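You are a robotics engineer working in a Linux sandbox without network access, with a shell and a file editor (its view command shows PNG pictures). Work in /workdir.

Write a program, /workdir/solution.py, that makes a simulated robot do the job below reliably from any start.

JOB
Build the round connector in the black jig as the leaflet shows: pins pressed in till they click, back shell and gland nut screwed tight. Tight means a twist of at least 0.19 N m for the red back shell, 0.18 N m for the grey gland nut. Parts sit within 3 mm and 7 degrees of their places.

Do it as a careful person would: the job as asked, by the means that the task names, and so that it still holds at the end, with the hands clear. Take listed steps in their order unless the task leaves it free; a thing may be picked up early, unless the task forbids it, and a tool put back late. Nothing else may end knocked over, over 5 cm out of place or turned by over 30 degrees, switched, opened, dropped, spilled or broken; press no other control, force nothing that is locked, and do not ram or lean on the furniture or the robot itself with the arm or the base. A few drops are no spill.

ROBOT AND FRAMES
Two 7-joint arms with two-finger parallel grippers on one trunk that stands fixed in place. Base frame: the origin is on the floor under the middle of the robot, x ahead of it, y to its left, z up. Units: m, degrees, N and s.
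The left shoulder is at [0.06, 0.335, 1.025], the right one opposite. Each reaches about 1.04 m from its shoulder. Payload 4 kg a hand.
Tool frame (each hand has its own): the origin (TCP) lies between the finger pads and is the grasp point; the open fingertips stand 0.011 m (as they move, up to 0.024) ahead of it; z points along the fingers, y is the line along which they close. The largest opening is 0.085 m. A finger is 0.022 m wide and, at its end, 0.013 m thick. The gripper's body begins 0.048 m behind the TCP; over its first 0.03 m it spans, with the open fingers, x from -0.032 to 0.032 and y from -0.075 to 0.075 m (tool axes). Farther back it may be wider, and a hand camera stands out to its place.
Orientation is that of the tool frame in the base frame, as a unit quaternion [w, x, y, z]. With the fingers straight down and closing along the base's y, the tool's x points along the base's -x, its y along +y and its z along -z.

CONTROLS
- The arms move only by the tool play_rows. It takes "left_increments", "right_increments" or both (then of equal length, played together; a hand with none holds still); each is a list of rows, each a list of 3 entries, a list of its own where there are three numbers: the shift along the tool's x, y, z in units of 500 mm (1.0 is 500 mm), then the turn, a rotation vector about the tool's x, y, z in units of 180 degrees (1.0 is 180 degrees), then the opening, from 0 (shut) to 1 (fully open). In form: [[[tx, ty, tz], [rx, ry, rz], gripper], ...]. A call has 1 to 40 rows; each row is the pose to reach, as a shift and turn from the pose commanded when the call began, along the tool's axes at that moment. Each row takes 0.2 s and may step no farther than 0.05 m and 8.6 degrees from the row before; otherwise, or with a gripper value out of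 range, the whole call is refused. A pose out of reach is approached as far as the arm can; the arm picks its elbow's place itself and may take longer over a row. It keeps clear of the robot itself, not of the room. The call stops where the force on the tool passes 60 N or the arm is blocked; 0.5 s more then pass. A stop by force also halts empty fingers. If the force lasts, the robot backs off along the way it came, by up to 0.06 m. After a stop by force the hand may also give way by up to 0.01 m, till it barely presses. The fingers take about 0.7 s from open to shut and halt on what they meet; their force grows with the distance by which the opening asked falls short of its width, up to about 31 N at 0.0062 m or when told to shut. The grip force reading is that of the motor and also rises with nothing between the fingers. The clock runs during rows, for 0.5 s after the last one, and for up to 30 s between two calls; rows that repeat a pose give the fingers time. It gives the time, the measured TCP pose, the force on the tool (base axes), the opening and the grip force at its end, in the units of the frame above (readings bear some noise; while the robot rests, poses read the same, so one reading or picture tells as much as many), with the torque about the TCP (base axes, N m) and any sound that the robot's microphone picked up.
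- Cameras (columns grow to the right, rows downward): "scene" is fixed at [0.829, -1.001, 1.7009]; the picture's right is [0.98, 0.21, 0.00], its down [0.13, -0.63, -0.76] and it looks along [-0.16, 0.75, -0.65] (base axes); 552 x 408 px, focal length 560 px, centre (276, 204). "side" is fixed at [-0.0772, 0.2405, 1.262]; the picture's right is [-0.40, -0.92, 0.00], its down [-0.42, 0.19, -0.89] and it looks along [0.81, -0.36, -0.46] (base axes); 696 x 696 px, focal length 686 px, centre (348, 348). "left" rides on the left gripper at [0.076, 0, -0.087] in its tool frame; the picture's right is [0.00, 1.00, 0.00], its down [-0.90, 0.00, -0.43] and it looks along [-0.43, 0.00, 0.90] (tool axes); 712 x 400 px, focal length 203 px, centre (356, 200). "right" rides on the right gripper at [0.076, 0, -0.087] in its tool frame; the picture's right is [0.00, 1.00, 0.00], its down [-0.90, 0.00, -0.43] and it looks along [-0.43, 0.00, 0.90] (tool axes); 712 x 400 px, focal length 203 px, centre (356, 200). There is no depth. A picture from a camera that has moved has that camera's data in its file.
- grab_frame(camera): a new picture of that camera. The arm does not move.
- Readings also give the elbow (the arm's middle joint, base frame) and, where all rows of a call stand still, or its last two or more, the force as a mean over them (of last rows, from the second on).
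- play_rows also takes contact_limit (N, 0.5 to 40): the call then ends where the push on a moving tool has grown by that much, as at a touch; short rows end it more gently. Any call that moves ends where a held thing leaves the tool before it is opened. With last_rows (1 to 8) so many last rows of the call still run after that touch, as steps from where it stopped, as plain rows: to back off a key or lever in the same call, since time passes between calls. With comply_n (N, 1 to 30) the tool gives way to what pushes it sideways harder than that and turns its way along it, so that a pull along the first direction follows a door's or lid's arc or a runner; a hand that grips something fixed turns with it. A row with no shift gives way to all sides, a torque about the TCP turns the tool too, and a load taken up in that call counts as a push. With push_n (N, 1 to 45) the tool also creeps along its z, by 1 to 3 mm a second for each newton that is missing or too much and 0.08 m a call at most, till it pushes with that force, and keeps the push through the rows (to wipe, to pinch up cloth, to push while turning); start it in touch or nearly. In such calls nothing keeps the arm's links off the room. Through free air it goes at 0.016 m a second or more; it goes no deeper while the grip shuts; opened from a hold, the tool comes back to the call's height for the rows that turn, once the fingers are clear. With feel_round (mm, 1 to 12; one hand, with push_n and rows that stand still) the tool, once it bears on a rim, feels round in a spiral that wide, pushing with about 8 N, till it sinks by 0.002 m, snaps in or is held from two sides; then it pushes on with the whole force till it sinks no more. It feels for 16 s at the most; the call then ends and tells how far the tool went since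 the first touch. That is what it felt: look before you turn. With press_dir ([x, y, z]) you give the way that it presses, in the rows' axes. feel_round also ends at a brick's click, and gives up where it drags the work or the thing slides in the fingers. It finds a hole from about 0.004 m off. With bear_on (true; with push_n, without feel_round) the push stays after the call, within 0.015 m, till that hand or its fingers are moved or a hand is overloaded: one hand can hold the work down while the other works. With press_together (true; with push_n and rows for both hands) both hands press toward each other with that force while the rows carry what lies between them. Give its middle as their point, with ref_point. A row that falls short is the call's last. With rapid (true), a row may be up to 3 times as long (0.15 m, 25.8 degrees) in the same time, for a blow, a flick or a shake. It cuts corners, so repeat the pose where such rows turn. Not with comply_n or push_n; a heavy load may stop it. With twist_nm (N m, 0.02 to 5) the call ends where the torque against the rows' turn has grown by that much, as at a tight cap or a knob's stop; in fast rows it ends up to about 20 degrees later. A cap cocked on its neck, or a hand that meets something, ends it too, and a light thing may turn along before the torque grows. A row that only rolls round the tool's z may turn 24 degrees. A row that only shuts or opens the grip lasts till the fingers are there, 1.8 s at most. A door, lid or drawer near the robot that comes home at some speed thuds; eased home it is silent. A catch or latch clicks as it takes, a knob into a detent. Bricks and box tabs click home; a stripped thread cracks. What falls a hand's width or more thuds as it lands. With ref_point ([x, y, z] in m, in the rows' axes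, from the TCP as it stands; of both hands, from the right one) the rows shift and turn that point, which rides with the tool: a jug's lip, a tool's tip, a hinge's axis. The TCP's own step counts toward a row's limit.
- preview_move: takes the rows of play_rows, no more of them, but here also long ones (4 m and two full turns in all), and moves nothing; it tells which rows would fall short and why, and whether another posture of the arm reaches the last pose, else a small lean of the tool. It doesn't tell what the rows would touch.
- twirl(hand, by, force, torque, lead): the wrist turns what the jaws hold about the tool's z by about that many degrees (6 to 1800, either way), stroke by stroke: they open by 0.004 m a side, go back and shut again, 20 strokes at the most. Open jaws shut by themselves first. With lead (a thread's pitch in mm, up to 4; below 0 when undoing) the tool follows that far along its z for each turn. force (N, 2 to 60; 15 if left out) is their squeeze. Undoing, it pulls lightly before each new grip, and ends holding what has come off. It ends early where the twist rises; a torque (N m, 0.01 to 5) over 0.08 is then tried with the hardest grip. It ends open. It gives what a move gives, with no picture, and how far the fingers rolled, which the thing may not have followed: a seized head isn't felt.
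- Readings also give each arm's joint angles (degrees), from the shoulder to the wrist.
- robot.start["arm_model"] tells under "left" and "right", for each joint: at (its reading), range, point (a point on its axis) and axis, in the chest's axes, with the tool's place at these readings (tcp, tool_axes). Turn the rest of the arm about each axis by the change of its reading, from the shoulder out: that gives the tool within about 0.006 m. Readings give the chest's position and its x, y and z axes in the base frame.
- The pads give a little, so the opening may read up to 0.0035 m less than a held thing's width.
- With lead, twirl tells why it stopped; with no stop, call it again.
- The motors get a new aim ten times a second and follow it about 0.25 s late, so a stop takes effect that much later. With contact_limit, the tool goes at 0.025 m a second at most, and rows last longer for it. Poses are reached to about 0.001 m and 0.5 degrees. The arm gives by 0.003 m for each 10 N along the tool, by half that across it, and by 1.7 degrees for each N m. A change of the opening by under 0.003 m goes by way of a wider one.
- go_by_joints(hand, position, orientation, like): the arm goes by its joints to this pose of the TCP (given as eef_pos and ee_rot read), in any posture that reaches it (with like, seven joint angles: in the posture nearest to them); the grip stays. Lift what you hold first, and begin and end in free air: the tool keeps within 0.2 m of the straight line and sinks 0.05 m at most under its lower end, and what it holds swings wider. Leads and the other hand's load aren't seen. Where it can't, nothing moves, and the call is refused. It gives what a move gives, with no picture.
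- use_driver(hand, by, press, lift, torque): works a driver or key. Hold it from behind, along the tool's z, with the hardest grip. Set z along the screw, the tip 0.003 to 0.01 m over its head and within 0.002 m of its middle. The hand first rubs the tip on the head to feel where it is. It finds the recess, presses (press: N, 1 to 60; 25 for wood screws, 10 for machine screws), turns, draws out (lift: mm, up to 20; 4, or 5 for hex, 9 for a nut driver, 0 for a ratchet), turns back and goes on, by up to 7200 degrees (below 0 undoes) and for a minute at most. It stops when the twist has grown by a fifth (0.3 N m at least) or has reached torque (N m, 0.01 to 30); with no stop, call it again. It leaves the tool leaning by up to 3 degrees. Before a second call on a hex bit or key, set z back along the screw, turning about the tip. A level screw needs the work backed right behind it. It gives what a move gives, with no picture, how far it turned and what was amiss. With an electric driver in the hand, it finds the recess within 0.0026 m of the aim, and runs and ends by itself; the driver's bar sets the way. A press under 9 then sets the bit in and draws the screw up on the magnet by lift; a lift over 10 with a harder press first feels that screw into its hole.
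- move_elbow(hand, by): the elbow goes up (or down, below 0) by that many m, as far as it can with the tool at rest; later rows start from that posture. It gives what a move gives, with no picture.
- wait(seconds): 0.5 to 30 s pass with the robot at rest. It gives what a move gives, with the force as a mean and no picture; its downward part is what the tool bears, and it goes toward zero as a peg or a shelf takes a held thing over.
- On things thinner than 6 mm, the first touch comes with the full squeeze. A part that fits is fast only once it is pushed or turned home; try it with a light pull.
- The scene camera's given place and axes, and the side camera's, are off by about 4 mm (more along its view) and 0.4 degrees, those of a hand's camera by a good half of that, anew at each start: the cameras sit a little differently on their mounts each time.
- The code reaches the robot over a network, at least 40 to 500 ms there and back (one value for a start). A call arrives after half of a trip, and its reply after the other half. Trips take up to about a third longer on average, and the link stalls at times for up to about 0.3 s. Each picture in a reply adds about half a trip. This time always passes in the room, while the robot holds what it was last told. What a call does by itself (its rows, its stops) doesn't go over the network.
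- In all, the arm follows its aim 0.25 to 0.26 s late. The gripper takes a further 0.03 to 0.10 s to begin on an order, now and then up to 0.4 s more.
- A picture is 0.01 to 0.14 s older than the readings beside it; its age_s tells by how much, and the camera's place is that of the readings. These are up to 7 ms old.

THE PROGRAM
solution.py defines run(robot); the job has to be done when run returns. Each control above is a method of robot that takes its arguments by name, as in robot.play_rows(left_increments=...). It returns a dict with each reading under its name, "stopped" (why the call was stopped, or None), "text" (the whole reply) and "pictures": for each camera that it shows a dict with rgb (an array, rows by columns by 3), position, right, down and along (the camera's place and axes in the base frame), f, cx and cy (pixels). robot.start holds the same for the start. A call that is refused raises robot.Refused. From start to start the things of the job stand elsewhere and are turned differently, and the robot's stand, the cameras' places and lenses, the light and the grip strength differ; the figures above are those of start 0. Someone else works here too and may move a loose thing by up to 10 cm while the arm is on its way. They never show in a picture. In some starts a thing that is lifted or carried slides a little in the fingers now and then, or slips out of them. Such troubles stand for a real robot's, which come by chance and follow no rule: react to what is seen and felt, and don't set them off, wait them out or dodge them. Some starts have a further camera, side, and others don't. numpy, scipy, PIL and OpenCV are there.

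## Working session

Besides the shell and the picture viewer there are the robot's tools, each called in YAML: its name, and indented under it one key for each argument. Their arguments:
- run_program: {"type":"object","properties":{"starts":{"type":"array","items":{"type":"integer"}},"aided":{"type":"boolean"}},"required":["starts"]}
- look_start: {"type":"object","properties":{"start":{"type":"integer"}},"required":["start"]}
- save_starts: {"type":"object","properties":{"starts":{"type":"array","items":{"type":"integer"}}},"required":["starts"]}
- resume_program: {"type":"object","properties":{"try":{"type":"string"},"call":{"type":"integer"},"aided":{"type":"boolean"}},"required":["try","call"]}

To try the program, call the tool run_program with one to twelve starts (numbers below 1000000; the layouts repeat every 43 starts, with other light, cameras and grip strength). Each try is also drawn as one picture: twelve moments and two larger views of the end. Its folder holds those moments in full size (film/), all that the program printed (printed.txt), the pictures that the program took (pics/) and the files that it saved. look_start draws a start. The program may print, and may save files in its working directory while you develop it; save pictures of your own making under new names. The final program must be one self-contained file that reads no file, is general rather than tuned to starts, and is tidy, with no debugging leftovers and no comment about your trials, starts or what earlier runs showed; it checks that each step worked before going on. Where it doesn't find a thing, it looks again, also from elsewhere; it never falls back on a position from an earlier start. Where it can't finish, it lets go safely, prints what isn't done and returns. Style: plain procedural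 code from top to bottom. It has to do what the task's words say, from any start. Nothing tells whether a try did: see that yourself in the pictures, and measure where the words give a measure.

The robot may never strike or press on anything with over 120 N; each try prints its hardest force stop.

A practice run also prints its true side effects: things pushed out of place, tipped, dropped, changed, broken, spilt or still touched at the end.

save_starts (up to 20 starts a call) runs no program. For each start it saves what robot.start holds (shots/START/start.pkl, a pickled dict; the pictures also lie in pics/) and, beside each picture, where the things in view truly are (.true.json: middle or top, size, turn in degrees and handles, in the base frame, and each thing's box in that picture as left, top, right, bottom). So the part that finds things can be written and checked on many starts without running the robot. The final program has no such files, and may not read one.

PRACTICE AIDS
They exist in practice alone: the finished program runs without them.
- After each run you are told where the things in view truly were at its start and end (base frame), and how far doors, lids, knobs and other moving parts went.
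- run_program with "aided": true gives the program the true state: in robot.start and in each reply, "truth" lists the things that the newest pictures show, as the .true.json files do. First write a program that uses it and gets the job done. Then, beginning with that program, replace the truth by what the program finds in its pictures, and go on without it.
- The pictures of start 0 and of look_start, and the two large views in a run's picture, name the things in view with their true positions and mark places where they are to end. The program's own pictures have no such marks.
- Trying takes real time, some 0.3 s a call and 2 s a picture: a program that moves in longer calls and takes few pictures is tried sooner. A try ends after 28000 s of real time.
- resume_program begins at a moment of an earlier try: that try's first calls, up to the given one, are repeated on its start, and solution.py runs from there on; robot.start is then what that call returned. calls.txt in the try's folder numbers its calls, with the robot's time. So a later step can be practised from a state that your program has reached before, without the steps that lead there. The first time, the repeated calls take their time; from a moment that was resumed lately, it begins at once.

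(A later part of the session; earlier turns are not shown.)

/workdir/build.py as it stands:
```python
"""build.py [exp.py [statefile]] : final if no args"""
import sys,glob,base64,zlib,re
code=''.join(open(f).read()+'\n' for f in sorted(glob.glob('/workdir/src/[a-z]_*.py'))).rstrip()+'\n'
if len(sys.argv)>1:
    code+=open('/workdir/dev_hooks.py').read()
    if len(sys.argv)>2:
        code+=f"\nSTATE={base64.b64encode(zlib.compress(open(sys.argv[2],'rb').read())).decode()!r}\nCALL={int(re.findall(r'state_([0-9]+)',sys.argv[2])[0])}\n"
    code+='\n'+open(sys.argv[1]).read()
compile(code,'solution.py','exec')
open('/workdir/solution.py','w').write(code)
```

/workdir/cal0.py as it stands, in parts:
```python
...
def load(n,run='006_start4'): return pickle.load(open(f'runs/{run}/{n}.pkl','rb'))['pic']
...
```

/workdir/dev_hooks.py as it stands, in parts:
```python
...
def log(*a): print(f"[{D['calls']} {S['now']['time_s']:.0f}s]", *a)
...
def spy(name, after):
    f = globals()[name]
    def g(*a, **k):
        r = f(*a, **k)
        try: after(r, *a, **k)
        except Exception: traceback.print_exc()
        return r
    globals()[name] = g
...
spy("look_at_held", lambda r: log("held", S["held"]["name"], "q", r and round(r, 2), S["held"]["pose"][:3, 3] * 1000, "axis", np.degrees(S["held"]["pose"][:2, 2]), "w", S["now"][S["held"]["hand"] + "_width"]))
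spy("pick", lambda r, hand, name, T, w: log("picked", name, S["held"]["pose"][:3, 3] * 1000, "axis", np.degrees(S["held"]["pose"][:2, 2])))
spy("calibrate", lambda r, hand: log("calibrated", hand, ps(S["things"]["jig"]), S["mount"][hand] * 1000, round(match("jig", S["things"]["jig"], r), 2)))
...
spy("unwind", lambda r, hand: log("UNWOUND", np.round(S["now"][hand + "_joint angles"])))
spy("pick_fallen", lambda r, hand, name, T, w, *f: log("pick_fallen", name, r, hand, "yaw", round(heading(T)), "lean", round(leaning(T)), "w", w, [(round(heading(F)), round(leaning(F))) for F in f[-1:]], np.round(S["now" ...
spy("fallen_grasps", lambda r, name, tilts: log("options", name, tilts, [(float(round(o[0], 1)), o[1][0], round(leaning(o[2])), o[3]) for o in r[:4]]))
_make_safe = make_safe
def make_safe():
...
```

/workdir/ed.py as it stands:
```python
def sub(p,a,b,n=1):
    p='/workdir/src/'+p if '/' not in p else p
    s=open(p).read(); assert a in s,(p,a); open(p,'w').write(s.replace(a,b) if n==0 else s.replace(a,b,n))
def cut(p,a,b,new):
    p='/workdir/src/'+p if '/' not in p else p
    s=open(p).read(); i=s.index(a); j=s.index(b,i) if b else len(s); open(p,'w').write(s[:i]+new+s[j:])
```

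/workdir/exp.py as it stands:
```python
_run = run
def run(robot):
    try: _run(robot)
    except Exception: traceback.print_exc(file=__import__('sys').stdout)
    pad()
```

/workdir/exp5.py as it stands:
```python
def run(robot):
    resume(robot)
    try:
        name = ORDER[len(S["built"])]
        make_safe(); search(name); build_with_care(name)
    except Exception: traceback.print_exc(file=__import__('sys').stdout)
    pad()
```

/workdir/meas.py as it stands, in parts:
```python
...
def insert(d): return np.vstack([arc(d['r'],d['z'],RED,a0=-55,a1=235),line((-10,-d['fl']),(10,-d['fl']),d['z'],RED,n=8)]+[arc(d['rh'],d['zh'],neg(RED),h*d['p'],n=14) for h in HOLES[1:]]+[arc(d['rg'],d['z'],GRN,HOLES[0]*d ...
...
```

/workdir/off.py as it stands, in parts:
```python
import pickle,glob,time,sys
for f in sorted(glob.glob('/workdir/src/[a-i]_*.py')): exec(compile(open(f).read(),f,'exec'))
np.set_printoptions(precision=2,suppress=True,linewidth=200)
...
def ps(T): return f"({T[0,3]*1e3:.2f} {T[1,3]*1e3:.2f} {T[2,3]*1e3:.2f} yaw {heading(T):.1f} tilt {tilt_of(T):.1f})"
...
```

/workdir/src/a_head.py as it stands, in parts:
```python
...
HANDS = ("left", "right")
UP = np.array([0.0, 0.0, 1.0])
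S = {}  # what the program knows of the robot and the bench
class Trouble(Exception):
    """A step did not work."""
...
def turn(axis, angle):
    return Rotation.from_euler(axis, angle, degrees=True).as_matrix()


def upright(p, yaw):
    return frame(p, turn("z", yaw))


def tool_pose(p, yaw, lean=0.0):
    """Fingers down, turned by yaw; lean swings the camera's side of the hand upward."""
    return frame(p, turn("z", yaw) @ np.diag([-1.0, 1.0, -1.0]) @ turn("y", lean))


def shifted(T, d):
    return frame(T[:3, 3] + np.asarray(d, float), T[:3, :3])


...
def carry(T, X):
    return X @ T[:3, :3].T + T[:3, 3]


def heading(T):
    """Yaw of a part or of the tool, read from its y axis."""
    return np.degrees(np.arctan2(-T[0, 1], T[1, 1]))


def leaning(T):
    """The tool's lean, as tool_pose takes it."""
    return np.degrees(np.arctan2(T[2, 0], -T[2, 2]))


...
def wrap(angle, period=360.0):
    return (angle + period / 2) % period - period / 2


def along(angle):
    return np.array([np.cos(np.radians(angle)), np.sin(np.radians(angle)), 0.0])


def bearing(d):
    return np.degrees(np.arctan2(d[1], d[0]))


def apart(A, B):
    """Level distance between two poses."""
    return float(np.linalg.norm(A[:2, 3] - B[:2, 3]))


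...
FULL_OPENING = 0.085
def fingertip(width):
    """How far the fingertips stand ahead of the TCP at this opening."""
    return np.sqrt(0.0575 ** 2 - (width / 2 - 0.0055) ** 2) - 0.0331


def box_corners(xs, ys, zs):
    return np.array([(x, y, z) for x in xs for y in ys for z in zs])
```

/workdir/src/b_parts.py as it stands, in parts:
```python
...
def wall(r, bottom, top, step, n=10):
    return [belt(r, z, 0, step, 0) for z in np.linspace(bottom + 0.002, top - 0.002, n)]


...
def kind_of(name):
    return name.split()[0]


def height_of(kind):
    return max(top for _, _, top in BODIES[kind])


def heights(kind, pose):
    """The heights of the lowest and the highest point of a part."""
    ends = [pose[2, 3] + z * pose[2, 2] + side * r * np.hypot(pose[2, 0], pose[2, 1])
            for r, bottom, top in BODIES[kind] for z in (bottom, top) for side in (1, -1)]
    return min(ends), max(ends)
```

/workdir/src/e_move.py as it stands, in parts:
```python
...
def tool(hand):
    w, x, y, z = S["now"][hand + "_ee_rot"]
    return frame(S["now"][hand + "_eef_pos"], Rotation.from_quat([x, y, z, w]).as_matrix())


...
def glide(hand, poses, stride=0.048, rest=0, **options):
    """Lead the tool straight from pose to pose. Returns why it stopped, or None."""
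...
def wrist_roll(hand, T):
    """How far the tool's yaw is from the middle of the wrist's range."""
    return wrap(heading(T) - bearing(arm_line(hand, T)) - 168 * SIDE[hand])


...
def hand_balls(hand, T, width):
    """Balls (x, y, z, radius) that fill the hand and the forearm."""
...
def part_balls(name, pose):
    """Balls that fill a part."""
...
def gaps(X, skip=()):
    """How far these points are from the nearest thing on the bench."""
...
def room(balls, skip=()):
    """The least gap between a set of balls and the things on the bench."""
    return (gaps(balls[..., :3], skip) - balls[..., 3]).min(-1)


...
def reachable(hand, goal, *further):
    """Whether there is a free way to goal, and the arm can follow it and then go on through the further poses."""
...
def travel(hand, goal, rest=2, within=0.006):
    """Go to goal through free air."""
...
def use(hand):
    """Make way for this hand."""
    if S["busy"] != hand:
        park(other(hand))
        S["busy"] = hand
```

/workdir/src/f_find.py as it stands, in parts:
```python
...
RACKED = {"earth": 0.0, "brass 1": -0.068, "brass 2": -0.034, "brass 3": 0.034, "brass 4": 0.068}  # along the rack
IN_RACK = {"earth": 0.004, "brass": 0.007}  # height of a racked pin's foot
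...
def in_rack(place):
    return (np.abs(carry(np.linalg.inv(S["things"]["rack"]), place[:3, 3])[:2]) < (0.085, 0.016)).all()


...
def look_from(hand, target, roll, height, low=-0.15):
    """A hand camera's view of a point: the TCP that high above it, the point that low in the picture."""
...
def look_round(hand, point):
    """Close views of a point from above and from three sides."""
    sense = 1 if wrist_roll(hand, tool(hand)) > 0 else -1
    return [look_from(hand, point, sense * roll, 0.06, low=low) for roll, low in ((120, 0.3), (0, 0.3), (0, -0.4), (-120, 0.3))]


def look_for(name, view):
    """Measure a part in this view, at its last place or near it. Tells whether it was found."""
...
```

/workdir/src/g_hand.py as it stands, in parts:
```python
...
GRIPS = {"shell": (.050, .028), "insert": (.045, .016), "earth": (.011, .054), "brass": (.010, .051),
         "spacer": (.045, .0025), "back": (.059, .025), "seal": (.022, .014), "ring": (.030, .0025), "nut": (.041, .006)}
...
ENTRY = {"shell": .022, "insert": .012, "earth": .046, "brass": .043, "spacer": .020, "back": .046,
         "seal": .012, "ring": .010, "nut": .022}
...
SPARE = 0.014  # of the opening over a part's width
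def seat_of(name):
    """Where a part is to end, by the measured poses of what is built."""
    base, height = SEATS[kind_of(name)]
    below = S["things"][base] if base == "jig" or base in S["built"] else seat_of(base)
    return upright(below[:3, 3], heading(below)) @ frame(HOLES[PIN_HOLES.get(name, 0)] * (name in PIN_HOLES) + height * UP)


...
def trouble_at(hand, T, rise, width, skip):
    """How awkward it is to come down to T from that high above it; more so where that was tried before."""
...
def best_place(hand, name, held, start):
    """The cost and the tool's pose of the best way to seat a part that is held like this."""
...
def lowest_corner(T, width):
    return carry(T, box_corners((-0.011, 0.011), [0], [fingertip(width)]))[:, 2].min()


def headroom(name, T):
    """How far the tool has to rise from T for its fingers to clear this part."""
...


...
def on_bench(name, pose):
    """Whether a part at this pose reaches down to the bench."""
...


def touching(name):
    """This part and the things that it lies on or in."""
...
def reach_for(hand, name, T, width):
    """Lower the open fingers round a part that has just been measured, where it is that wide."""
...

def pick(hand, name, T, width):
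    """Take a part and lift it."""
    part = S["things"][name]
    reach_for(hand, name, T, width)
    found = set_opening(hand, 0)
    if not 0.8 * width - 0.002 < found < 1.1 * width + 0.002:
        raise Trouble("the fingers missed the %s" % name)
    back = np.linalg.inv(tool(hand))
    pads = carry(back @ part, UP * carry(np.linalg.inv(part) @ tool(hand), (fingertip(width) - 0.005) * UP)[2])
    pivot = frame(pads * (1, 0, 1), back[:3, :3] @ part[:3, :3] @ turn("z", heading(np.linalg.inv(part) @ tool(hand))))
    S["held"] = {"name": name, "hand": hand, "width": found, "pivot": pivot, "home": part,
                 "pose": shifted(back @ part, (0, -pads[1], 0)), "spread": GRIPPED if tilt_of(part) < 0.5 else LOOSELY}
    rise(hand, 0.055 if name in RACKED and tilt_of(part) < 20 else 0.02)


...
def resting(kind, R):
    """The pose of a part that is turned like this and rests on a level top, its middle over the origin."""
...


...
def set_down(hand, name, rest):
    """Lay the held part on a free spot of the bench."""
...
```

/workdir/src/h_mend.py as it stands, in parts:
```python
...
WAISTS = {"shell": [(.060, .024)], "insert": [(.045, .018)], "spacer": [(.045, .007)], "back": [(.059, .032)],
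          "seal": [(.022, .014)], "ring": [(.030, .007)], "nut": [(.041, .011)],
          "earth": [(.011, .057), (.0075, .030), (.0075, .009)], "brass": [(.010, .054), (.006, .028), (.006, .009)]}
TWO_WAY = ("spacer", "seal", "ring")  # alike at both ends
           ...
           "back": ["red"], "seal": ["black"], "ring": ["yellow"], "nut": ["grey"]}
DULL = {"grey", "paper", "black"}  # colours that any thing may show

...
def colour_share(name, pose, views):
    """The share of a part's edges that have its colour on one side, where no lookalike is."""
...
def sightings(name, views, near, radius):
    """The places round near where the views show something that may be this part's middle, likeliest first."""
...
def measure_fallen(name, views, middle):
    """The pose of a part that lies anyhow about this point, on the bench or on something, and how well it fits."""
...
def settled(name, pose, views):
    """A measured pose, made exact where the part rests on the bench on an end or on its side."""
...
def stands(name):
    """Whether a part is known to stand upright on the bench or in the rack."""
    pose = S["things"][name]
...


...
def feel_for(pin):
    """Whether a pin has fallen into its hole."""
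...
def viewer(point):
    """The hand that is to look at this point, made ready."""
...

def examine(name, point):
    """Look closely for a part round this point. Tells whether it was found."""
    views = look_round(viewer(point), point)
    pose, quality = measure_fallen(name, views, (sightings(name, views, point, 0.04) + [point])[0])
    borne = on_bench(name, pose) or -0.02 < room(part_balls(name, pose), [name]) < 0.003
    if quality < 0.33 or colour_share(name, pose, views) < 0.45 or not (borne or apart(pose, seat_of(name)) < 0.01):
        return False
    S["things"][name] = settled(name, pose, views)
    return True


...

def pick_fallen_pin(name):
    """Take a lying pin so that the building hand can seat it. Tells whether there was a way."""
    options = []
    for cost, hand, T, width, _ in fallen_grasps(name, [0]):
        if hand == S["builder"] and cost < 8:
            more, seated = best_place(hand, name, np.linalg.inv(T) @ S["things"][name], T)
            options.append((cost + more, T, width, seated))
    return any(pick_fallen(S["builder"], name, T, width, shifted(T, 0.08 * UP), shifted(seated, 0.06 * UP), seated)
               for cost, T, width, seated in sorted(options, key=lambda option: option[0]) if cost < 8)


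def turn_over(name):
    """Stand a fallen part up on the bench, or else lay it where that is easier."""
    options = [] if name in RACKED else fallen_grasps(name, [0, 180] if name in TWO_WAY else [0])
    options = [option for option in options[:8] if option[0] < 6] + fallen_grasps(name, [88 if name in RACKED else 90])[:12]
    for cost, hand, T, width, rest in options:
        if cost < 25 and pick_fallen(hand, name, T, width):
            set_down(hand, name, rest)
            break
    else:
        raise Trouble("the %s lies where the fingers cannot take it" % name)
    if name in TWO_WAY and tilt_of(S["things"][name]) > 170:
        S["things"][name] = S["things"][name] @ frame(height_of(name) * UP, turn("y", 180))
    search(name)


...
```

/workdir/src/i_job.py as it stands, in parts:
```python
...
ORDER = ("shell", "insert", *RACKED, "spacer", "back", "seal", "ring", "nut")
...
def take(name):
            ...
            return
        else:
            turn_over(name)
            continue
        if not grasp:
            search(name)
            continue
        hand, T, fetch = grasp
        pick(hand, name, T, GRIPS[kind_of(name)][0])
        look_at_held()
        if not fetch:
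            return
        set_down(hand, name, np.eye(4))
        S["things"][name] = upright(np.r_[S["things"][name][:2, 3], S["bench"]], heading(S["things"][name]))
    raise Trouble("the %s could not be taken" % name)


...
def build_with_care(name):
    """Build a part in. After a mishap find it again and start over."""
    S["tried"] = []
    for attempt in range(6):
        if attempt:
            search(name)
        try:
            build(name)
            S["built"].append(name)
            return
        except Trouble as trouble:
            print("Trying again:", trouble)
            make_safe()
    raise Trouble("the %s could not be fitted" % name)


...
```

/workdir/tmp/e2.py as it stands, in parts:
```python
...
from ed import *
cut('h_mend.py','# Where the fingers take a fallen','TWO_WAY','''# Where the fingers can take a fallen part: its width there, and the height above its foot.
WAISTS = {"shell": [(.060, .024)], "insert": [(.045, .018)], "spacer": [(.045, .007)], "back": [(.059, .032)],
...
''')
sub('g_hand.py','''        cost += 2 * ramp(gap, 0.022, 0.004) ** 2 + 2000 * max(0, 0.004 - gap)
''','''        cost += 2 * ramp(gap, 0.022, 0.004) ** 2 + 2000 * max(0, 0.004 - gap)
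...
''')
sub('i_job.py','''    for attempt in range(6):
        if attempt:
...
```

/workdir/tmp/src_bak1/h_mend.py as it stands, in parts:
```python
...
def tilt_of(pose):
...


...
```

```bash
cd /workdir; cat > tmp/e5.py <<'E'
import sys; sys.path.insert(0,'/workdir')
from ed import *
cut('h_mend.py','def examine(','def pick_fallen_pin','''def can_rest(name, pose):
    """Whether a part can rest like this: about its seat, on the bench or on a thing, and not inside one."""
    kind, seat = kind_of(name), seat_of(name)
    low = heights(kind, pose)[0]
    if apart(pose, seat) < 0.01 and -0.004 < low - seat[2, 3] < ENTRY[kind] + 0.005:
        return True
    return (low > S["bench"] - 0.008 and gaps(carry(pose, WAISTS[kind][0][1] * UP), [name]) > -0.002
            and (on_bench(name, pose) or room(part_balls(name, pose), [name]) < 0.003))


def examine(name, point):
    """Look closely for a part round this point. Returns how well it fits, and its pose."""
    views = look_round(viewer(point), point)
    pose, quality = measure_fallen(name, views, (sightings(name, views, point, 0.04) + [point])[0])
    if quality < 0.33 or colour_share(name, pose, views) < 0.45 or not can_rest(name, pose):
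        return 0.0, None
    return quality, settled(name, pose, views)


def search(name):
    """Find a part again, however it lies: at its last place, in its seat, round about, then all over the bench."""
    last, lift, best = S["things"][name], height_of(kind_of(name)) / 2 * UP, (0.0, None)
    if name in RACKED and in_rack(last):
        S["things"][name] = upright(np.r_[last[:2, 3], S["bench"] + IN_RACK[kind_of(name)]], 0)
    if stands(name) and look_for(name, look_from(viewer(last[:3, 3]), carry(S["things"][name], lift), 0, 0.11)):
        return
    if apart(last, seat_of(name)) < 0.04:
        if name in RACKED and feel_for(name):
            return
        best = examine(name, carry(seat_of(name), lift))
    elif tilt_of(last) > 12:
        best = examine(name, carry(last, lift))
    bench, half = S["outline"]
    corners = carry(bench, box_corners((-half[0] / 2, half[0] / 2), (-half[1] / 2, half[1] / 2), [0]))
    for near in [np.r_[last[:2, 3], S["bench"]], *corners]:
        if best[0] < SURE:
            hand = viewer(near)
            sense = 1 if wrist_roll(hand, tool(hand)) > 0 else -1
            views = [look_from(hand, near, sense * roll, 0.22, 0.0) for roll in (120, 40, -40, -120)]
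            for point in sightings(name, views, near, 0.28):
                if best[0] < SURE and (not best[0] or np.linalg.norm(point - carry(best[1], lift)) > 0.03):
                    best = max(best, examine(name, point), key=lambda entry: entry[0])
        if best[0]:
            S["things"][name] = best[1]
            return
    raise Trouble("the %s is nowhere to be seen" % name)


def finger_pose(name, waist, width, yaw, lean, edge=0.0):
    """The tool's pose with the pads, that far off their middle, at this height of a fallen part, but no lower than it lies."""
    part, T = S["things"][name], tool_pose((0, 0, 0), yaw, lean)
    T = shifted(T, carry(part, waist * UP) - carry(T, np.array([edge, 0, fingertip(width) - 0.007])))
    return shifted(T, max(0, heights(kind_of(name), part)[0] + 0.001 - lowest_corner(T, width)) * UP)


def ranked(name, holds):
    """These holds on a fallen part, each with each hand that can come down to it, cheapest first."""
    skip, options = touching(name), []
    for hold in holds:
        for hand in HANDS:
            cost = trouble_at(hand, hold["start"], 0.04, hold["width"] + SPARE, skip) + (hand != S["builder"])
            options.append(dict(hold, hand=hand, cost=hold["cost"] + cost))
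    return sorted((option for option in options if option["cost"] < 25), key=lambda option: option["cost"])


def side_holds(name, tilts):
    """Holds across a fallen part from which a swing of the hand gives it one of these tilts."""
    kind, part = kind_of(name), S["things"][name]
    if 12 < tilt_of(part) < 168:
        yaws = bearing(part[:3, 2]) + np.array([0, 180])
    else:
        yaws = heading(part) + np.arange(0, 360, 90 if kind == "shell" else 15)
    holds = []
    for yaw in yaws:
        now = np.degrees(np.arctan2(part[:3, 2] @ along(yaw), part[2, 2]))
        for swing in {wrap(side * tilt - now) for tilt in tilts for side in (1, -1)}:
            rest = resting(kind, turn("y", swing) @ turn("z", -yaw) @ part[:3, :3])
            for lean in (lean for lean in range(-40, 81, 10) if -42 < lean + swing < 85):
                effort = (lean / 50) ** 2 * (3 if name in RACKED else 1) + ((lean + swing) / 60) ** 2
                for k, (width, waist) in enumerate(WAISTS[kind][:1 if 0 in tilts else None]):
                    T = finger_pose(name, waist, width, yaw, lean, -np.clip(lean / 2000, -0.009, 0.009) * (k > 0))
                    holds.append({"cost": effort + k / 2, "start": T, "end": T, "width": width, "rest": rest})
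    return holds


def end_holds(name):
    """Holds on the two ends of a pin that lies along a wall: the fingers come down beside it and slide up to the wall."""
    kind, part, holds = kind_of(name), S["things"][name], []
    for askew in (-14, -7, 0, 7, 14) if name in RACKED and 80 < tilt_of(part) < 100 else ():
        for yaw in bearing(part[:3, 2]) + askew + np.array([90, 270]):
            for lean in (-8, 0, 8):
                T = finger_pose(name, height_of(kind) / 2, height_of(kind), yaw, lean)
                holds += [{"cost": 4 + abs(askew) / 14 + (aside / 0.008) ** 2, "start": shifted(T, aside * along(yaw)),
                           "end": T, "width": height_of(kind), "rest": resting(kind, part[:3, :3])}
                          for aside in (-0.018, -0.012, -0.006, 0, 0.006, 0.012, 0.018)]
    return holds


def pick_fallen(name, hold, *further):
    """Take a part by this hold if the arm can go there and on through the further poses. Tells whether it could."""
    hand, T = hold["hand"], hold["start"]
    use(hand)
    S["opening"][hand] = min(hold["width"] + SPARE, FULL_OPENING)
    above = shifted(T, (headroom(name, T) + 0.015) * UP)
    if not reachable(hand, above, T, *further):
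        return False
    S["tried"].append(T)
    travel(hand, above)
    reach_for(hand, name, T, hold["width"])
    if apart(T, hold["end"]) > 0.001 and glide(hand, [hold["end"]], stride=0.001, contact_limit=2):
        glide(hand, [shifted(tool(hand), 0.05 * (T - hold["end"])[:3, 3])], rest=1)
    grip(hand, name, hold["width"])
    return True


''')
cut('h_mend.py','def pick_fallen_pin','    if name in TWO_WAY and tilt_of(S','''def pick_fallen_pin(name):
    """Take a lying pin so that the building hand can seat it. Tells whether there was a way."""
    options = []
    for hold in ranked(name, side_holds(name, [0])):
        if hold["hand"] == S["builder"]:
            cost, seated = best_place(S["builder"], name, np.linalg.inv(hold["end"]) @ S["things"][name], hold["end"])
            options.append((hold["cost"] + cost, hold, seated))
    return any(pick_fallen(name, hold, shifted(hold["end"], 0.08 * UP), shifted(seated, 0.06 * UP), seated)
               for cost, hold, seated in sorted(options, key=lambda option: option[0]) if cost < 8)


def turn_over(name):
    """Stand a fallen part up on the bench, or else lay it where that is easier."""
    standing = [] if name in RACKED else ranked(name, side_holds(name, [0, 180] if name in TWO_WAY else [0]))
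    lying = ranked(name, side_holds(name, [88 if name in RACKED else 90]) + end_holds(name))
    for hold in [hold for hold in standing[:8] if hold["cost"] < 6] + lying[:12]:
        if pick_fallen(name, hold):
            set_down(hold["hand"], name, hold["rest"])
            break
    else:
        raise Trouble("the %s lies where the fingers cannot take it" % name)
''')
sub('h_mend.py','''DULL = {''','''SURE = 0.5  # a fit that ends a search
DULL = {''')
sub('g_hand.py','''def pick(hand, name, T, width):
    """Take a part and lift it."""
    part = S["things"][name]
    reach_for(hand, name, T, width)
''','''def grip(hand, name, width):
    """Shut the fingers on a part and lift it."""
    part = S["things"][name]
''')
sub('i_job.py','''        pick(hand, name, T, GRIPS[kind_of(name)][0])
''','''        reach_for(hand, name, T, GRIPS[kind_of(name)][0])
        grip(hand, name, GRIPS[kind_of(name)][0])
''')
sub('i_job.py','''    for attempt in range(6):
        if attempt:''','''    for attempt in range(8):
        if attempt:''')
cut('/workdir/dev_hooks.py','spy("pick_fallen"','_make_safe =','''spy("pick_fallen", lambda r, name, h, *f: log("pick_fallen", name, r, h["hand"], "cost %.1f" % h["cost"], "yaw", round(heading(h["end"])), "lean", round(leaning(h["end"])), "w", h["width"], "slide %.0f left %.1f" % (apart(h["start"], h["end"]) * 1000, apart(tool(h["hand"]), h["end"]) * 1000), [(round(heading(F)), round(leaning(F))) for F in f[-1:]], np.round(S["now"][h["hand"] + "_joint angles"])))
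spy("ranked", lambda r, name, holds: log("options", name, [(float(round(o["cost"], 1)), o["hand"][0], round(leaning(o["end"])), o["width"]) for o in r[:4]]))
spy("examine", lambda r, name, p: log("examined", p * 1000, round(r[0], 2)))
''')
sub('/workdir/dev_hooks.py','spy("pick", lambda r, hand, name, T, w:','spy("grip", lambda r, hand, name, w:')
E
python tmp/e5.py; cat > t.py <<'E'
from off import *
for f in ['runs/025_start10/state_0406_mishap.pkl','runs/025_start12/'+[x for x in sorted(__import__('os').listdir('runs/025_start12')) if 'mishap' in x][-3]]:
  S.clear(); S.update(pickle.load(open(f,'rb'))); S['tried']=[]
  name=ORDER[len(S['built'])]; part=S['things'][name]; print(name,ps(part),ps(S['things']['rack']))
  t=time.time(); o=ranked(name,side_holds(name,[88])+end_holds(name)); print(time.time()-t)
  for h in o[:8]:
    T,w,hand=h['start'],h['width'],h['hand']
    b=hand_balls(hand,T,w+SPARE); g=gaps(b[:,:3],touching(name))-b[:,3]; k=g.argmin()
    who=min(S['things'],key=lambda t: gaps(b[k:k+1,:3],set(S['things'])-{t})[0] if t!=name else 9)
    print(round(h['cost'],1),hand,w,round(heading(T)),round(leaning(T)),round(apart(T,h['end'])*1000),'gap %.1f'%(g[k]*1e3),who,carry(np.linalg.inv(T),b[k,:3])*1000)
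E
python t.py; head -8 runs/025_start9/printed.txt | cut -c1-400; head -12 runs/025_start9/calls.txt
```

```text
brass 4 (515.10 52.54 742.86 yaw -28.2 tilt 88.0) (536.23 81.25 739.76 yaw 146.0 tilt 0.0)
1.7452895641326904
18.3 right 0.063 -125 8 0 gap -1.9 rack [  4.   -45.5    6.99]
18.5 right 0.063 -118 8 6 gap -2.0 jig [-4.   45.5  -4.01]
19.3 left 0.063 55 -8 0 gap -1.9 rack [-4.   45.5   6.99]
19.3 left 0.063 -125 8 0 gap -1.9 rack [  4.   -45.5    6.99]
19.5 left 0.063 62 -8 6 gap -2.0 jig [  4.   -45.5   -4.01]
19.6 left 0.063 -118 8 6 gap -2.0 jig [-4.   45.5  -4.01]
20.2 right 0.063 -111 8 12 gap -1.7 jig [-4.   45.5  -4.01]
21.2 left 0.063 69 -8 12 gap -1.7 jig [  4.   -45.5   -4.01]
brass 4 (590.33 115.01 742.66 yaw 163.3 tilt 88.0) (616.25 153.75 739.56 yaw 142.0 tilt 0.0)
1.3392248153686523
16.8 left 0.063 59 -8 6 gap -0.6 jig [  4.   -45.5   -4.01]
16.8 left 0.063 -121 8 6 gap -0.6 jig [-4.   45.5  -4.01]
17.7 left 0.063 66 -8 12 gap -0.5 jig [  4.   -45.5   -4.01]
17.7 left 0.063 -114 8 12 gap -0.5 jig [-4.   45.5  -4.01]
17.8 right 0.063 -121 8 6 gap -0.6 jig [-4.   45.5  -4.01]
18.6 left 0.063 73 -8 18 gap 0.2 jig [  4.   -45.5   -4.01]
18.7 right 0.063 -114 8 12 gap -0.5 jig [-4.   45.5  -4.01]
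18.8 left 0.063 -107 8 18 gap 0.2 jig [-4.   45.5  -4.01]
[0 0s] survey 0.7450000000000001 {'leaflet': '(881.3 158.7 745.0 y-39.0 t0.0)', 'jig': '(641.3 6.2 745.0 y-0.0 t0.0)', 'rack': '(558.8 231.2 745.0 y146.0 t0.0)', 'earth': '(558.8 231.2 749.0 y146.0 t0.0)', 'back': '(538.8 -38.8 745.0 y-0.0 t0.0)', 'insert': '(466.3 63.7 745.0 y-0.0 t0.0)', 'spacer': '(691.3 121.2 745.0 y-0.0 t0.0)', 'ring': '(828.8 -96.3 745.0 y-0.0 t0.0)', 'shell': '(373.8 148.7 
[5 25s] UNWOUND [32. 26. 16. 68. -7. 87.  6.]
[17 51s] play_rows {'stopped': 'TOUCH z793.8'} [-0.1, -0.4, 1.5] w 0.0001
[18 52s] play_rows {'push': "{'push_n': 3} z793.8"} [-1.3, 0.4, 3.3] w 0.0001
[19 53s] calibrated left (643.5 7.2 739.7 y-45.0 t0.0) [ 0.92  1.78  2.83 -1.32 -0.1  -2.86] 0.86
[19 53s] survey 0.7396636479149832 {'leaflet': '(877.5 160.0 739.7 y-39.0 t0.0)', 'jig': '(643.5 7.2 739.7 y-45.0 t0.0)', 'rack': '(560.0 232.5 739.7 y148.0 t0.0)', 'earth': '(560.0 232.5 743.7 y148.0 t0.0)', 'back': '(540.0 -40.0 739.7 y-0.0 t0.0)', 'insert': '(467.5 62.5 739.7 y-0.0 t0.0)', 'spacer': '(690.0 127.5 739.7 y-0.0 t0.0)', 'ring': '(827.5 -95.0 739.7 y-0.0 t0.0)', 'shell': '(377.5 150
[19 53s] checkpoint shell
[19 53s] choose shell left (377.5 150.0 788.7 y-120.0 t180.0) False
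1 12.7 s play_rows
2 16.4 s play_rows
3 17.4 s play_rows
4 18.2 s play_rows
5 25.3 s go_by_joints
6 31.2 s play_rows
7 31.3 s grab_frame
8 35.8 s play_rows
9 35.9 s grab_frame
10 39.9 s play_rows
11 40.0 s grab_frame
12 42.1 s play_rows
```

```bash
cd /workdir; ls runs/025_start12 | grep mishap; sed -i 's/make_safe(); search(name); build_with_care(name)/ORDER = ORDER[:7]; make_safe(); search(name); build_with_care(name)/; s/    resume(robot)/    global ORDER; resume(robot)/' exp5.py; python build.py exp5.py runs/025_start10/state_0379_mishap.pkl
```

```text
state_0072_mishap.pkl
state_0131_mishap.pkl
state_0190_mishap.pkl
state_0263_mishap.pkl
state_0322_mishap.pkl
state_0355_mishap.pkl
state_0372_mishap.pkl
state_0389_mishap.pkl
state_0406_mishap.pkl
state_0441_mishap.pkl
state_0442_mishap.pkl
```

resume_program:
  try: "025_start10"
  call: 379
  aided: true

```text
start 10: the program ran to its end; ended at 860 s after 43 calls; force stops 0; side effects: none; picture: runs/026_start10/film.png
truly, at the start (base frame, m): flanged shell middle [0.393, -0.013, 0.759], turned 140.0 degrees; orange insert middle [0.337, 0.035, 0.753], turned -54.0 degrees; white pin spacer middle [0.598, -0.182, 0.746], turned 30.0 degrees; black rubber seal middle [0.478, -0.063, 0.751], turned 156.0 degrees; yellow clamp ring middle [0.615, -0.28, 0.746], turned 53.0 degrees; green earth pin middle [0.537, 0.082, 0.777], turned -34.0 degrees; brass pin middle [0.48, 0.12, 0.778], turned -34.0 degrees; brass pin middle [0.508, 0.101, 0.778], turned -34.0 degrees; brass pin middle [0.565, 0.063, 0.778], turned -34.0 degrees; brass pin middle [0.593, 0.044, 0.778], turned -34.0 degrees; red back shell middle [0.766, -0.262, 0.778], turned 179.0 degrees; grey gland nut middle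 [0.665, -0.153, 0.753], turned 37.0 degrees; leaflet middle [0.7, 0.138, 0.873], turned -44.0 degrees; pin rack middle [0.537, 0.082, 0.765], turned -34.0 degrees; door lever middle [0.503, 0.66, 1.021], turned to -0.0 degrees (shut 0.0, open 40.0)
truly, at the end (base frame, m): flanged shell middle [0.572, -0.064, 0.763], turned -45.0 degrees; orange insert middle [0.573, -0.063, 0.783], turned -47.0 degrees; white pin spacer middle [0.598, -0.182, 0.746], turned 30.0 degrees; black rubber seal middle [0.478, -0.063, 0.751], turned 156.0 degrees; yellow clamp ring middle [0.615, -0.28, 0.746], turned 53.0 degrees; green earth pin middle [0.583, -0.054, 0.783], turned -154.0 degrees; brass pin middle [0.521, 0.049, 0.771], turned -7.0 degrees; brass pin middle [0.499, 0.158, 0.744], turned -133.0 degrees; brass pin middle [0.585, -0.071, 0.785], turned -143.0 degrees; brass pin middle [0.566, -0.051, 0.785], turned -17.0 degrees; red back shell middle [0.766, -0.262, 0.778], turned 179.0 degrees; grey gland nut middle [0.665, -0.153, 0.753], turned 37.0 degrees; pin rack middle [0.537, 0.082, 0.765], turned -34.0 degrees; leaflet middle [0.705, 0.143, 0.873], turned -45.0 degrees; door lever middle [0.503, 0.66, 1.021], turned to -0.0 degrees (shut 0.0, open 40.0); door middle [0.298, 0.864, 0.999], turned to 0.0 degrees (shut 0.0, open 100.0)
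truly, parts that move: door lever turns from 0 (shut) to 40 (open) degrees: -0 at the start, -0 to -0 on the way, -0 at the end; door turns from 0 (shut) to 100 (open) degrees: 0 at the start, 0 to 0 on the way, 0 at the end
yaw -34 lean -30 w 0.01 slide 0 left 1.0 [(-90, 58)] [ -89.  -59. -131.   92.  -15.   44.   98.]
[410 842s] held brass 4 q 0.82 [-42.67   0.47  52.76] axis [48.34 -0.32] w 0.0095
[410 842s]        ERR [ 0.4  0.2 -0.9] tilt 1 dyaw -0.0
[413 846s] set_in brass 4 [-0.5  -1.13 23.66]
[420 857s] play_rows {'stopped': 'TOUCH z840.0', 'heard': 'snap'} [0.0, -0.2, 0.7] w 0.0
[420 857s] touch brass 4 proud 0.1
[421 859s] play_rows {'push': "{'push_n': 8} z839.9"} [-2.4, -0.4, 8.6] w 0.0
===========================================================================================================================================================================================================================================================================================================================================================================================================================================================================================================================================================================================================================================================================================================================================================================================================================================================================================================================================================================================================================================================================================================================================================================================================================================================================================================================================================================================================================================================================================================================================================================================================================================================================================================================================================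===================================================================================================================================================================================================================================================================================================================== built 7 t 859.8
```

```bash
cd /workdir; python build.py exp.py; du -sh runs; df -h . | tail -1
```

```text
2.0G	runs
/dev/vda        252G  3.6G   78G   5% /
```

run_program:
  starts: [0,1,2,4,5,7,11,14,15,16,17,18]
  aided: true

```text
start 0: the program ran to its end; ended at 899 s after 389 calls; force stops 0; side effects: none; picture: runs/027_start0/film.png
truly, at the start (base frame, m): flanged shell middle [0.592, 0.006, 0.759], turned -118.0 degrees; orange insert middle [0.717, -0.161, 0.753], turned -133.0 degrees; white pin spacer middle [0.716, 0.086, 0.746], turned -105.0 degrees; black rubber seal middle [0.602, -0.126, 0.751], turned -102.0 degrees; yellow clamp ring middle [0.865, -0.263, 0.746], turned -90.0 degrees; green earth pin middle [0.485, 0.104, 0.777], turned -16.0 degrees; brass pin middle [0.419, 0.122, 0.778], turned -16.0 degrees; brass pin middle [0.452, 0.113, 0.778], turned -16.0 degrees; brass pin middle [0.518, 0.095, 0.778], turned -16.0 degrees; brass pin middle [0.55, 0.085, 0.778], turned -16.0 degrees; red back shell middle [0.947, -0.182, 0.778], turned -82.0 degrees; grey gland nut middle [0.775, -0.077, 0.753], turned -3.0 degrees; pin rack middle [0.485, 0.104, 0.765], turned -16.0 degrees
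truly, at the end (base frame, m): flanged shell middle [0.679, -0.028, 0.763], turned -44.0 degrees; orange insert middle [0.68, -0.027, 0.783], turned -44.0 degrees; white pin spacer middle [0.679, -0.028, 0.802], turned -44.0 degrees; black rubber seal middle [0.679, -0.029, 0.845], turned -102.0 degrees; yellow clamp ring middle [0.68, -0.029, 0.852], turned -44.0 degrees; green earth pin middle [0.689, -0.018, 0.783], turned -99.0 degrees; brass pin middle [0.692, -0.035, 0.785], turned -49.0 degrees; brass pin middle [0.677, -0.043, 0.785], turned 22.0 degrees; brass pin middle [0.665, -0.031, 0.785], turned -41.0 degrees; brass pin middle [0.672, -0.016, 0.785], turned -12.0 degrees; red back shell middle [0.679, -0.028, 0.808], turned -36.0 degrees; grey gland nut middle [0.679, -0.028, 0.849], turned 5.0 degrees; door middle [0.404, 0.899, 0.999], turned to 0.0 degrees (shut 0.0, open 100.0); door lever middle [0.609, 0.695, 1.021], turned to -0.0 degrees (shut 0.0, open 40.0)
truly, parts that move: door turns from 0 (shut) to 100 (open) degrees: 0 at the start, 0 to 0 on the way, 0 at the end; door lever turns from 0 (shut) to 40 (open) degrees: -0 at the start, -0 to -0 on the way, -0 at the end
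s rolled': '910.0', 'strokes': '6'} [-0.5, -0.1, -0.7] w 0.0602
[384 878s] twirl {'stopped': 'the twist at the wrist rose to the torque asked for', 'fingers rolled': '181.0', 'strokes': '4'} [0.4, 0.4, -0.1] w 0.0601
[385 890s] twirl {'stopped': 'the twist at the wrist rose to the torque asked for', 'fingers rolled': '2.0', 'strokes': '2'} [0.2, 0.1, 0.4] w 0.0595
[387 891s] seated nut q 0.94 off [-1.1   0.85  0.21] ERR [-0.6 -0.1  0.1] tilt 0 dyaw -0.0
The connector is built.
==============================================================================================================================================================================================================================================================================================================================================================================================================================================================================================================================================================================================================================================================================================================================================================================================================================================================================================================================================================================================================================================================================================================================================================================================================================================================================================================================================================================================================================================================================================================================================================================================================================================================================================================================================================================================================================================================================================================================================================================================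================================================================================== built 12 t 899.1

start 1: the program ran to its end; ended at 809 s after 328 calls; force stops 0; side effects: none; picture: runs/027_start1/film.png
truly, at the start (base frame, m): flanged shell middle [0.464, 0.068, 0.759], turned -1.0 degrees; orange insert middle [0.397, 0.149, 0.753], turned 161.0 degrees; white pin spacer middle [0.787, -0.242, 0.746], turned -32.0 degrees; black rubber seal middle [0.658, 0.052, 0.751], turned -175.0 degrees; yellow clamp ring middle [0.432, -0.023, 0.746], turned 88.0 degrees; green earth pin middle [0.558, 0.154, 0.777], turned -43.0 degrees; brass pin middle [0.509, 0.2, 0.778], turned -43.0 degrees; brass pin middle [0.534, 0.177, 0.778], turned -43.0 degrees; brass pin middle [0.583, 0.131, 0.778], turned -43.0 degrees; brass pin middle [0.608, 0.108, 0.778], turned -43.0 degrees; red back shell middle [0.895, -0.147, 0.778], turned 23.0 degrees; grey gland nut middle [0.703, 0.005, 0.753], turned -44.0 degrees; pin rack middle [0.558, 0.154, 0.765], turned -43.0 degrees; leaflet middle [0.816, 0.157, 0.873], turned -48.0 degrees; door lever middle [0.538, 0.695, 1.021], turned to -0.0 degrees (shut 0.0, open 40.0)
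truly, at the end (base frame, m): flanged shell middle [0.608, -0.028, 0.763], turned -44.0 degrees; orange insert middle [0.609, -0.027, 0.783], turned -43.0 degrees; white pin spacer middle [0.608, -0.028, 0.802], turned 29.0 degrees; black rubber seal middle [0.608, -0.029, 0.845], turned 168.0 degrees; yellow clamp ring middle [0.608, -0.029, 0.852], turned 101.0 degrees; green earth pin middle [0.618, -0.018, 0.783], turned -98.0 degrees; brass pin middle [0.621, -0.034, 0.785], turned -70.0 degrees; brass pin middle [0.606, -0.042, 0.785], turned -80.0 degrees; brass pin middle [0.594, -0.031, 0.785], turned -37.0 degrees; brass pin middle [0.601, -0.015, 0.785], turned -53.0 degrees; red back shell middle [0.608, -0.028, 0.808], turned 97.0 degrees; grey gland nut middle [0.608, -0.028, 0.849], turned -72.0 degrees; door lever middle [0.538, 0.695, 1.021], turned to -0.0 degrees (shut 0.0, open 40.0); door middle [0.334, 0.899, 0.999], turned to 0.0 degrees (shut 0.0, open 100.0)
truly, parts that move: door lever turns from 0 (shut) to 40 (open) degrees: -0 at the start, -0 to -0 on the way, -0 at the end; door turns from 0 (shut) to 100 (open) degrees: 0 at the start, 0 to 0 on the way, 0 at the end
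ngers rolled': '810.0', 'strokes': '6'} [0.3, 0.1, -1.5] w 0.0596
[323 787s] twirl {'stopped': 'the twist at the wrist rose to the torque asked for', 'fingers rolled': '270.0', 'strokes': '4'} [0.2, 0.0, 0.1] w 0.0589
[324 799s] twirl {'stopped': 'the twist at the wrist rose to the torque asked for', 'fingers rolled': '2.0', 'strokes': '2'} [0.2, 0.6, 0.2] w 0.0589
[326 801s] seated nut q 0.92 off [-0.26  0.44 -0.08] ERR [ 0.2 -0.1 -0.1] tilt 0 dyaw 0.0
The connector is built.
==============================================================================================================================================================================================================================================================================================================================================================================================================================================================================================================================================================================================================================================================================================================================================================================================================================================================================================================================================================================================================================================================================================================================================================================================================================================================================================================================================================================================================================================================================================================================================================================================================================================================================================================================================================================================================================================================================================================================================================================================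================================================================================== built 12 t 808.6

start 2: the program ran to its end; ended at 782 s after 348 calls; force stops 0; side effects: none; picture: runs/027_start2/film.png
truly, at the start (base frame, m): flanged shell middle [0.673, -0.025, 0.759], turned -69.0 degrees; orange insert middle [0.431, 0.377, 0.753], turned -141.0 degrees; white pin spacer middle [0.839, 0.067, 0.746], turned 40.0 degrees; black rubber seal middle [0.704, 0.141, 0.751], turned -63.0 degrees; yellow clamp ring middle [0.512, 0.13, 0.746], turned 1.0 degrees; green earth pin middle [0.421, 0.219, 0.777], turned -11.0 degrees; brass pin middle [0.354, 0.232, 0.778], turned -11.0 degrees; brass pin middle [0.387, 0.225, 0.778], turned -11.0 degrees; brass pin middle [0.454, 0.212, 0.778], turned -11.0 degrees; brass pin middle [0.487, 0.205, 0.778], turned -11.0 degrees; red back shell middle [0.796, -0.033, 0.778], turned 34.0 degrees; grey gland nut middle [0.898, 0.109, 0.753], turned -96.0 degrees; leaflet middle [0.717, 0.323, 0.873], turned -48.0 degrees; pin rack middle [0.421, 0.219, 0.765], turned -11.0 degrees
truly, at the end (base frame, m): flanged shell middle [0.608, 0.113, 0.763], turned -44.0 degrees; orange insert middle [0.61, 0.114, 0.783], turned -43.0 degrees; white pin spacer middle [0.609, 0.113, 0.802], turned 29.0 degrees; black rubber seal middle [0.608, 0.113, 0.845], turned -63.0 degrees; yellow clamp ring middle [0.608, 0.112, 0.852], turned 24.0 degrees; green earth pin middle [0.619, 0.124, 0.783], turned 8.0 degrees; brass pin middle [0.622, 0.107, 0.785], turned -15.0 degrees; brass pin middle [0.607, 0.099, 0.785], turned -27.0 degrees; brass pin middle [0.594, 0.111, 0.785], turned -11.0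 degrees; brass pin middle [0.602, 0.126, 0.785], turned -25.0 degrees; red back shell middle [0.608, 0.113, 0.808], turned -10.0 degrees; grey gland nut middle [0.608, 0.113, 0.849], turned -90.0 degrees; door lever middle [0.538, 0.837, 1.021], turned to -0.0 degrees (shut 0.0, open 40.0)
truly, parts that move: door lever turns from 0 (shut) to 40 (open) degrees: -0 at the start, -0 to -0 on the way, -0 at the end
gers rolled': '870.0', 'strokes': '6'} [-0.7, -0.9, 0.6] w 0.0606
[343 763s] twirl {'stopped': 'the twist at the wrist rose to the torque asked for', 'fingers rolled': '219.0', 'strokes': '4'} [0.3, 0.6, 0.0] w 0.0606
[344 775s] twirl {'stopped': 'the twist at the wrist rose to the torque asked for', 'fingers rolled': '2.0', 'strokes': '2'} [0.4, 0.2, 0.4] w 0.0606
[346 776s] seated nut q 0.95 off [-1.03  0.17  0.34] ERR [-0.2  0.2  0.3] tilt 0 dyaw 0.0
The connector is built.
=========================================================================================================================================================================================================================================================================================================================================================================================================================================================================================================================================================================================================================================================================================================================================================================================================================================================================================================================================================================================================================================================================================================================================================================================================================================================================================================================================================================================================================================================================================================================================================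======================================================================================================================================================================================================================================================================================================================================================================================================================================================================================================================= built 12 t 782.2

start 4: the program ran to its end; ended at 941 s after 377 calls; force stops 0; side effects: none; picture: runs/027_start4/film.png
truly, at the start (base frame, m): flanged shell middle [0.7, -0.061, 0.759], turned 9.0 degrees; orange insert middle [0.459, -0.075, 0.753], turned 151.0 degrees; white pin spacer middle [0.517, -0.167, 0.746], turned 125.0 degrees; black rubber seal middle [0.695, -0.208, 0.751], turned -112.0 degrees; yellow clamp ring middle [0.612, -0.212, 0.746], turned 95.0 degrees; green earth pin middle [0.5, 0.056, 0.777], turned -15.0 degrees; brass pin middle [0.434, 0.073, 0.778], turned -15.0 degrees; brass pin middle [0.467, 0.064, 0.778], turned -15.0 degrees; brass pin middle [0.533, 0.047, 0.778], turned -15.0 degrees; brass pin middle [0.566, 0.038, 0.778], turned -15.0 degrees; red back shell middle [0.774, -0.322, 0.778], turned 61.0 degrees; grey gland nut middle [0.786, -0.143, 0.753], turned -115.0 degrees; pin rack middle [0.5, 0.056, 0.765], turned -15.0 degrees; leaflet middle [0.797, 0.065, 0.873], turned -45.0 degrees
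truly, at the end (base frame, m): flanged shell middle [0.608, -0.099, 0.763], turned -44.0 degrees; orange insert middle [0.61, -0.098, 0.783], turned -44.0 degrees; white pin spacer middle [0.609, -0.099, 0.802], turned 100.0 degrees; black rubber seal middle [0.609, -0.099, 0.845], turned -102.0 degrees; yellow clamp ring middle [0.609, -0.1, 0.852], turned 108.0 degrees; green earth pin middle [0.619, -0.088, 0.783], turned -1.0 degrees; brass pin middle [0.622, -0.105, 0.785], turned -36.0 degrees; brass pin middle [0.606, -0.113, 0.785], turned 31.0 degrees; brass pin middle [0.594, -0.101, 0.785], turned -31.0 degrees; brass pin middle [0.602, -0.086, 0.785], turned -14.0 degrees; red back shell middle [0.608, -0.099, 0.808], turned 77.0 degrees; grey gland nut middle [0.608, -0.099, 0.849], turned -126.0 degrees; door middle [0.334, 0.829, 0.999], turned to 0.0 degrees (shut 0.0, open 100.0); door lever middle [0.538, 0.625, 1.021], turned to -0.0 degrees (shut 0.0, open 40.0)
truly, parts that move: door turns from 0 (shut) to 100 (open) degrees: 0 at the start, 0 to 0 on the way, 0 at the end; door lever turns from 0 (shut) to 40 (open) degrees: -0 at the start, -0 to -0 on the way, -0 at the end
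s rolled': '880.0', 'strokes': '6'} [0.1, -1.1, 0.9] w 0.0602
[372 919s] twirl {'stopped': 'the twist at the wrist rose to the torque asked for', 'fingers rolled': '193.0', 'strokes': '4'} [0.2, -0.6, 0.3] w 0.0602
[373 931s] twirl {'stopped': 'the twist at the wrist rose to the torque asked for', 'fingers rolled': '2.0', 'strokes': '2'} [-0.3, 0.3, -0.5] w 0.0589
[375 933s] seated nut q 0.95 off [-1.25  0.41  0.31] ERR [-0.2  0.4  0.2] tilt 0 dyaw -0.0
The connector is built.
==============================================================================================================================================================================================================================================================================================================================================================================================================================================================================================================================================================================================================================================================================================================================================================================================================================================================================================================================================================================================================================================================================================================================================================================================================================================================================================================================================================================================================================================================================================================================================================================================================================================================================================================================================================================================================================================================================================================================================================================================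================================================================================== built 12 t 940.3

start 5: the program ran to its end; ended at 919 s after 364 calls; force stops 0; side effects: none; picture: runs/027_start5/film.png
truly, at the start (base frame, m): flanged shell middle [0.486, -0.113, 0.759], turned -128.0 degrees; orange insert middle [0.573, 0.123, 0.753], turned -131.0 degrees; white pin spacer middle [0.894, -0.143, 0.746], turned 96.0 degrees; black rubber seal middle [0.614, -0.25, 0.751], turned 161.0 degrees; yellow clamp ring middle [0.789, -0.137, 0.746], turned 175.0 degrees; green earth pin middle [0.419, 0.08, 0.777], turned -50.0 degrees; brass pin middle [0.375, 0.132, 0.778], turned -50.0 degrees; brass pin middle [0.397, 0.106, 0.778], turned -50.0 degrees; brass pin middle [0.441, 0.054, 0.778], turned -50.0 degrees; brass pin middle [0.463, 0.029, 0.778], turned -50.0 degrees; red back shell middle [0.702, -0.27, 0.778], turned -97.0 degrees; grey gland nut middle [0.705, -0.11, 0.753], turned -157.0 degrees; pin rack middle [0.419, 0.08, 0.765], turned -50.0 degrees; leaflet middle [0.763, 0.14, 0.873], turned -46.0 degrees
truly, at the end (base frame, m): flanged shell middle [0.573, -0.064, 0.763], turned -44.0 degrees; orange insert middle [0.574, -0.062, 0.783], turned -44.0 degrees; white pin spacer middle [0.573, -0.063, 0.802], turned 101.0 degrees; black rubber seal middle [0.573, -0.064, 0.845], turned 174.0 degrees; yellow clamp ring middle [0.572, -0.064, 0.852], turned -165.0 degrees; green earth pin middle [0.583, -0.053, 0.783], turned -101.0 degrees; brass pin middle [0.586, -0.069, 0.785], turned -52.0 degrees; brass pin middle [0.571, -0.078, 0.785], turned -73.0 degrees; brass pin middle [0.559, -0.066, 0.785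], turned -83.0 degrees; brass pin middle [0.566, -0.05, 0.785], turned -55.0 degrees; red back shell middle [0.573, -0.064, 0.808], turned -80.0 degrees; grey gland nut middle [0.573, -0.064, 0.849], turned -162.0 degrees; door lever middle [0.503, 0.66, 1.021], turned to -0.0 degrees (shut 0.0, open 40.0); door middle [0.298, 0.864, 0.999], turned to 0.0 degrees (shut 0.0, open 100.0)
truly, parts that move: door lever turns from 0 (shut) to 40 (open) degrees: -0 at the start, -0 to -0 on the way, -0 at the end; door turns from 0 (shut) to 100 (open) degrees: 0 at the start, 0 to 0 on the way, 0 at the end
gers rolled': '880.0', 'strokes': '6'} [1.0, -0.5, 0.0] w 0.0605
[359 897s] twirl {'stopped': 'the twist at the wrist rose to the torque asked for', 'fingers rolled': '193.0', 'strokes': '4'} [-0.5, 0.1, -0.2] w 0.0601
[360 910s] twirl {'stopped': 'the twist at the wrist rose to the torque asked for', 'fingers rolled': '2.0', 'strokes': '2'} [-0.5, 0.3, -0.6] w 0.0592
[362 912s] seated nut q 0.96 off [0.48 0.91 0.12] ERR [-0.7  0.6  0. ] tilt 0 dyaw 0.0
The connector is built.
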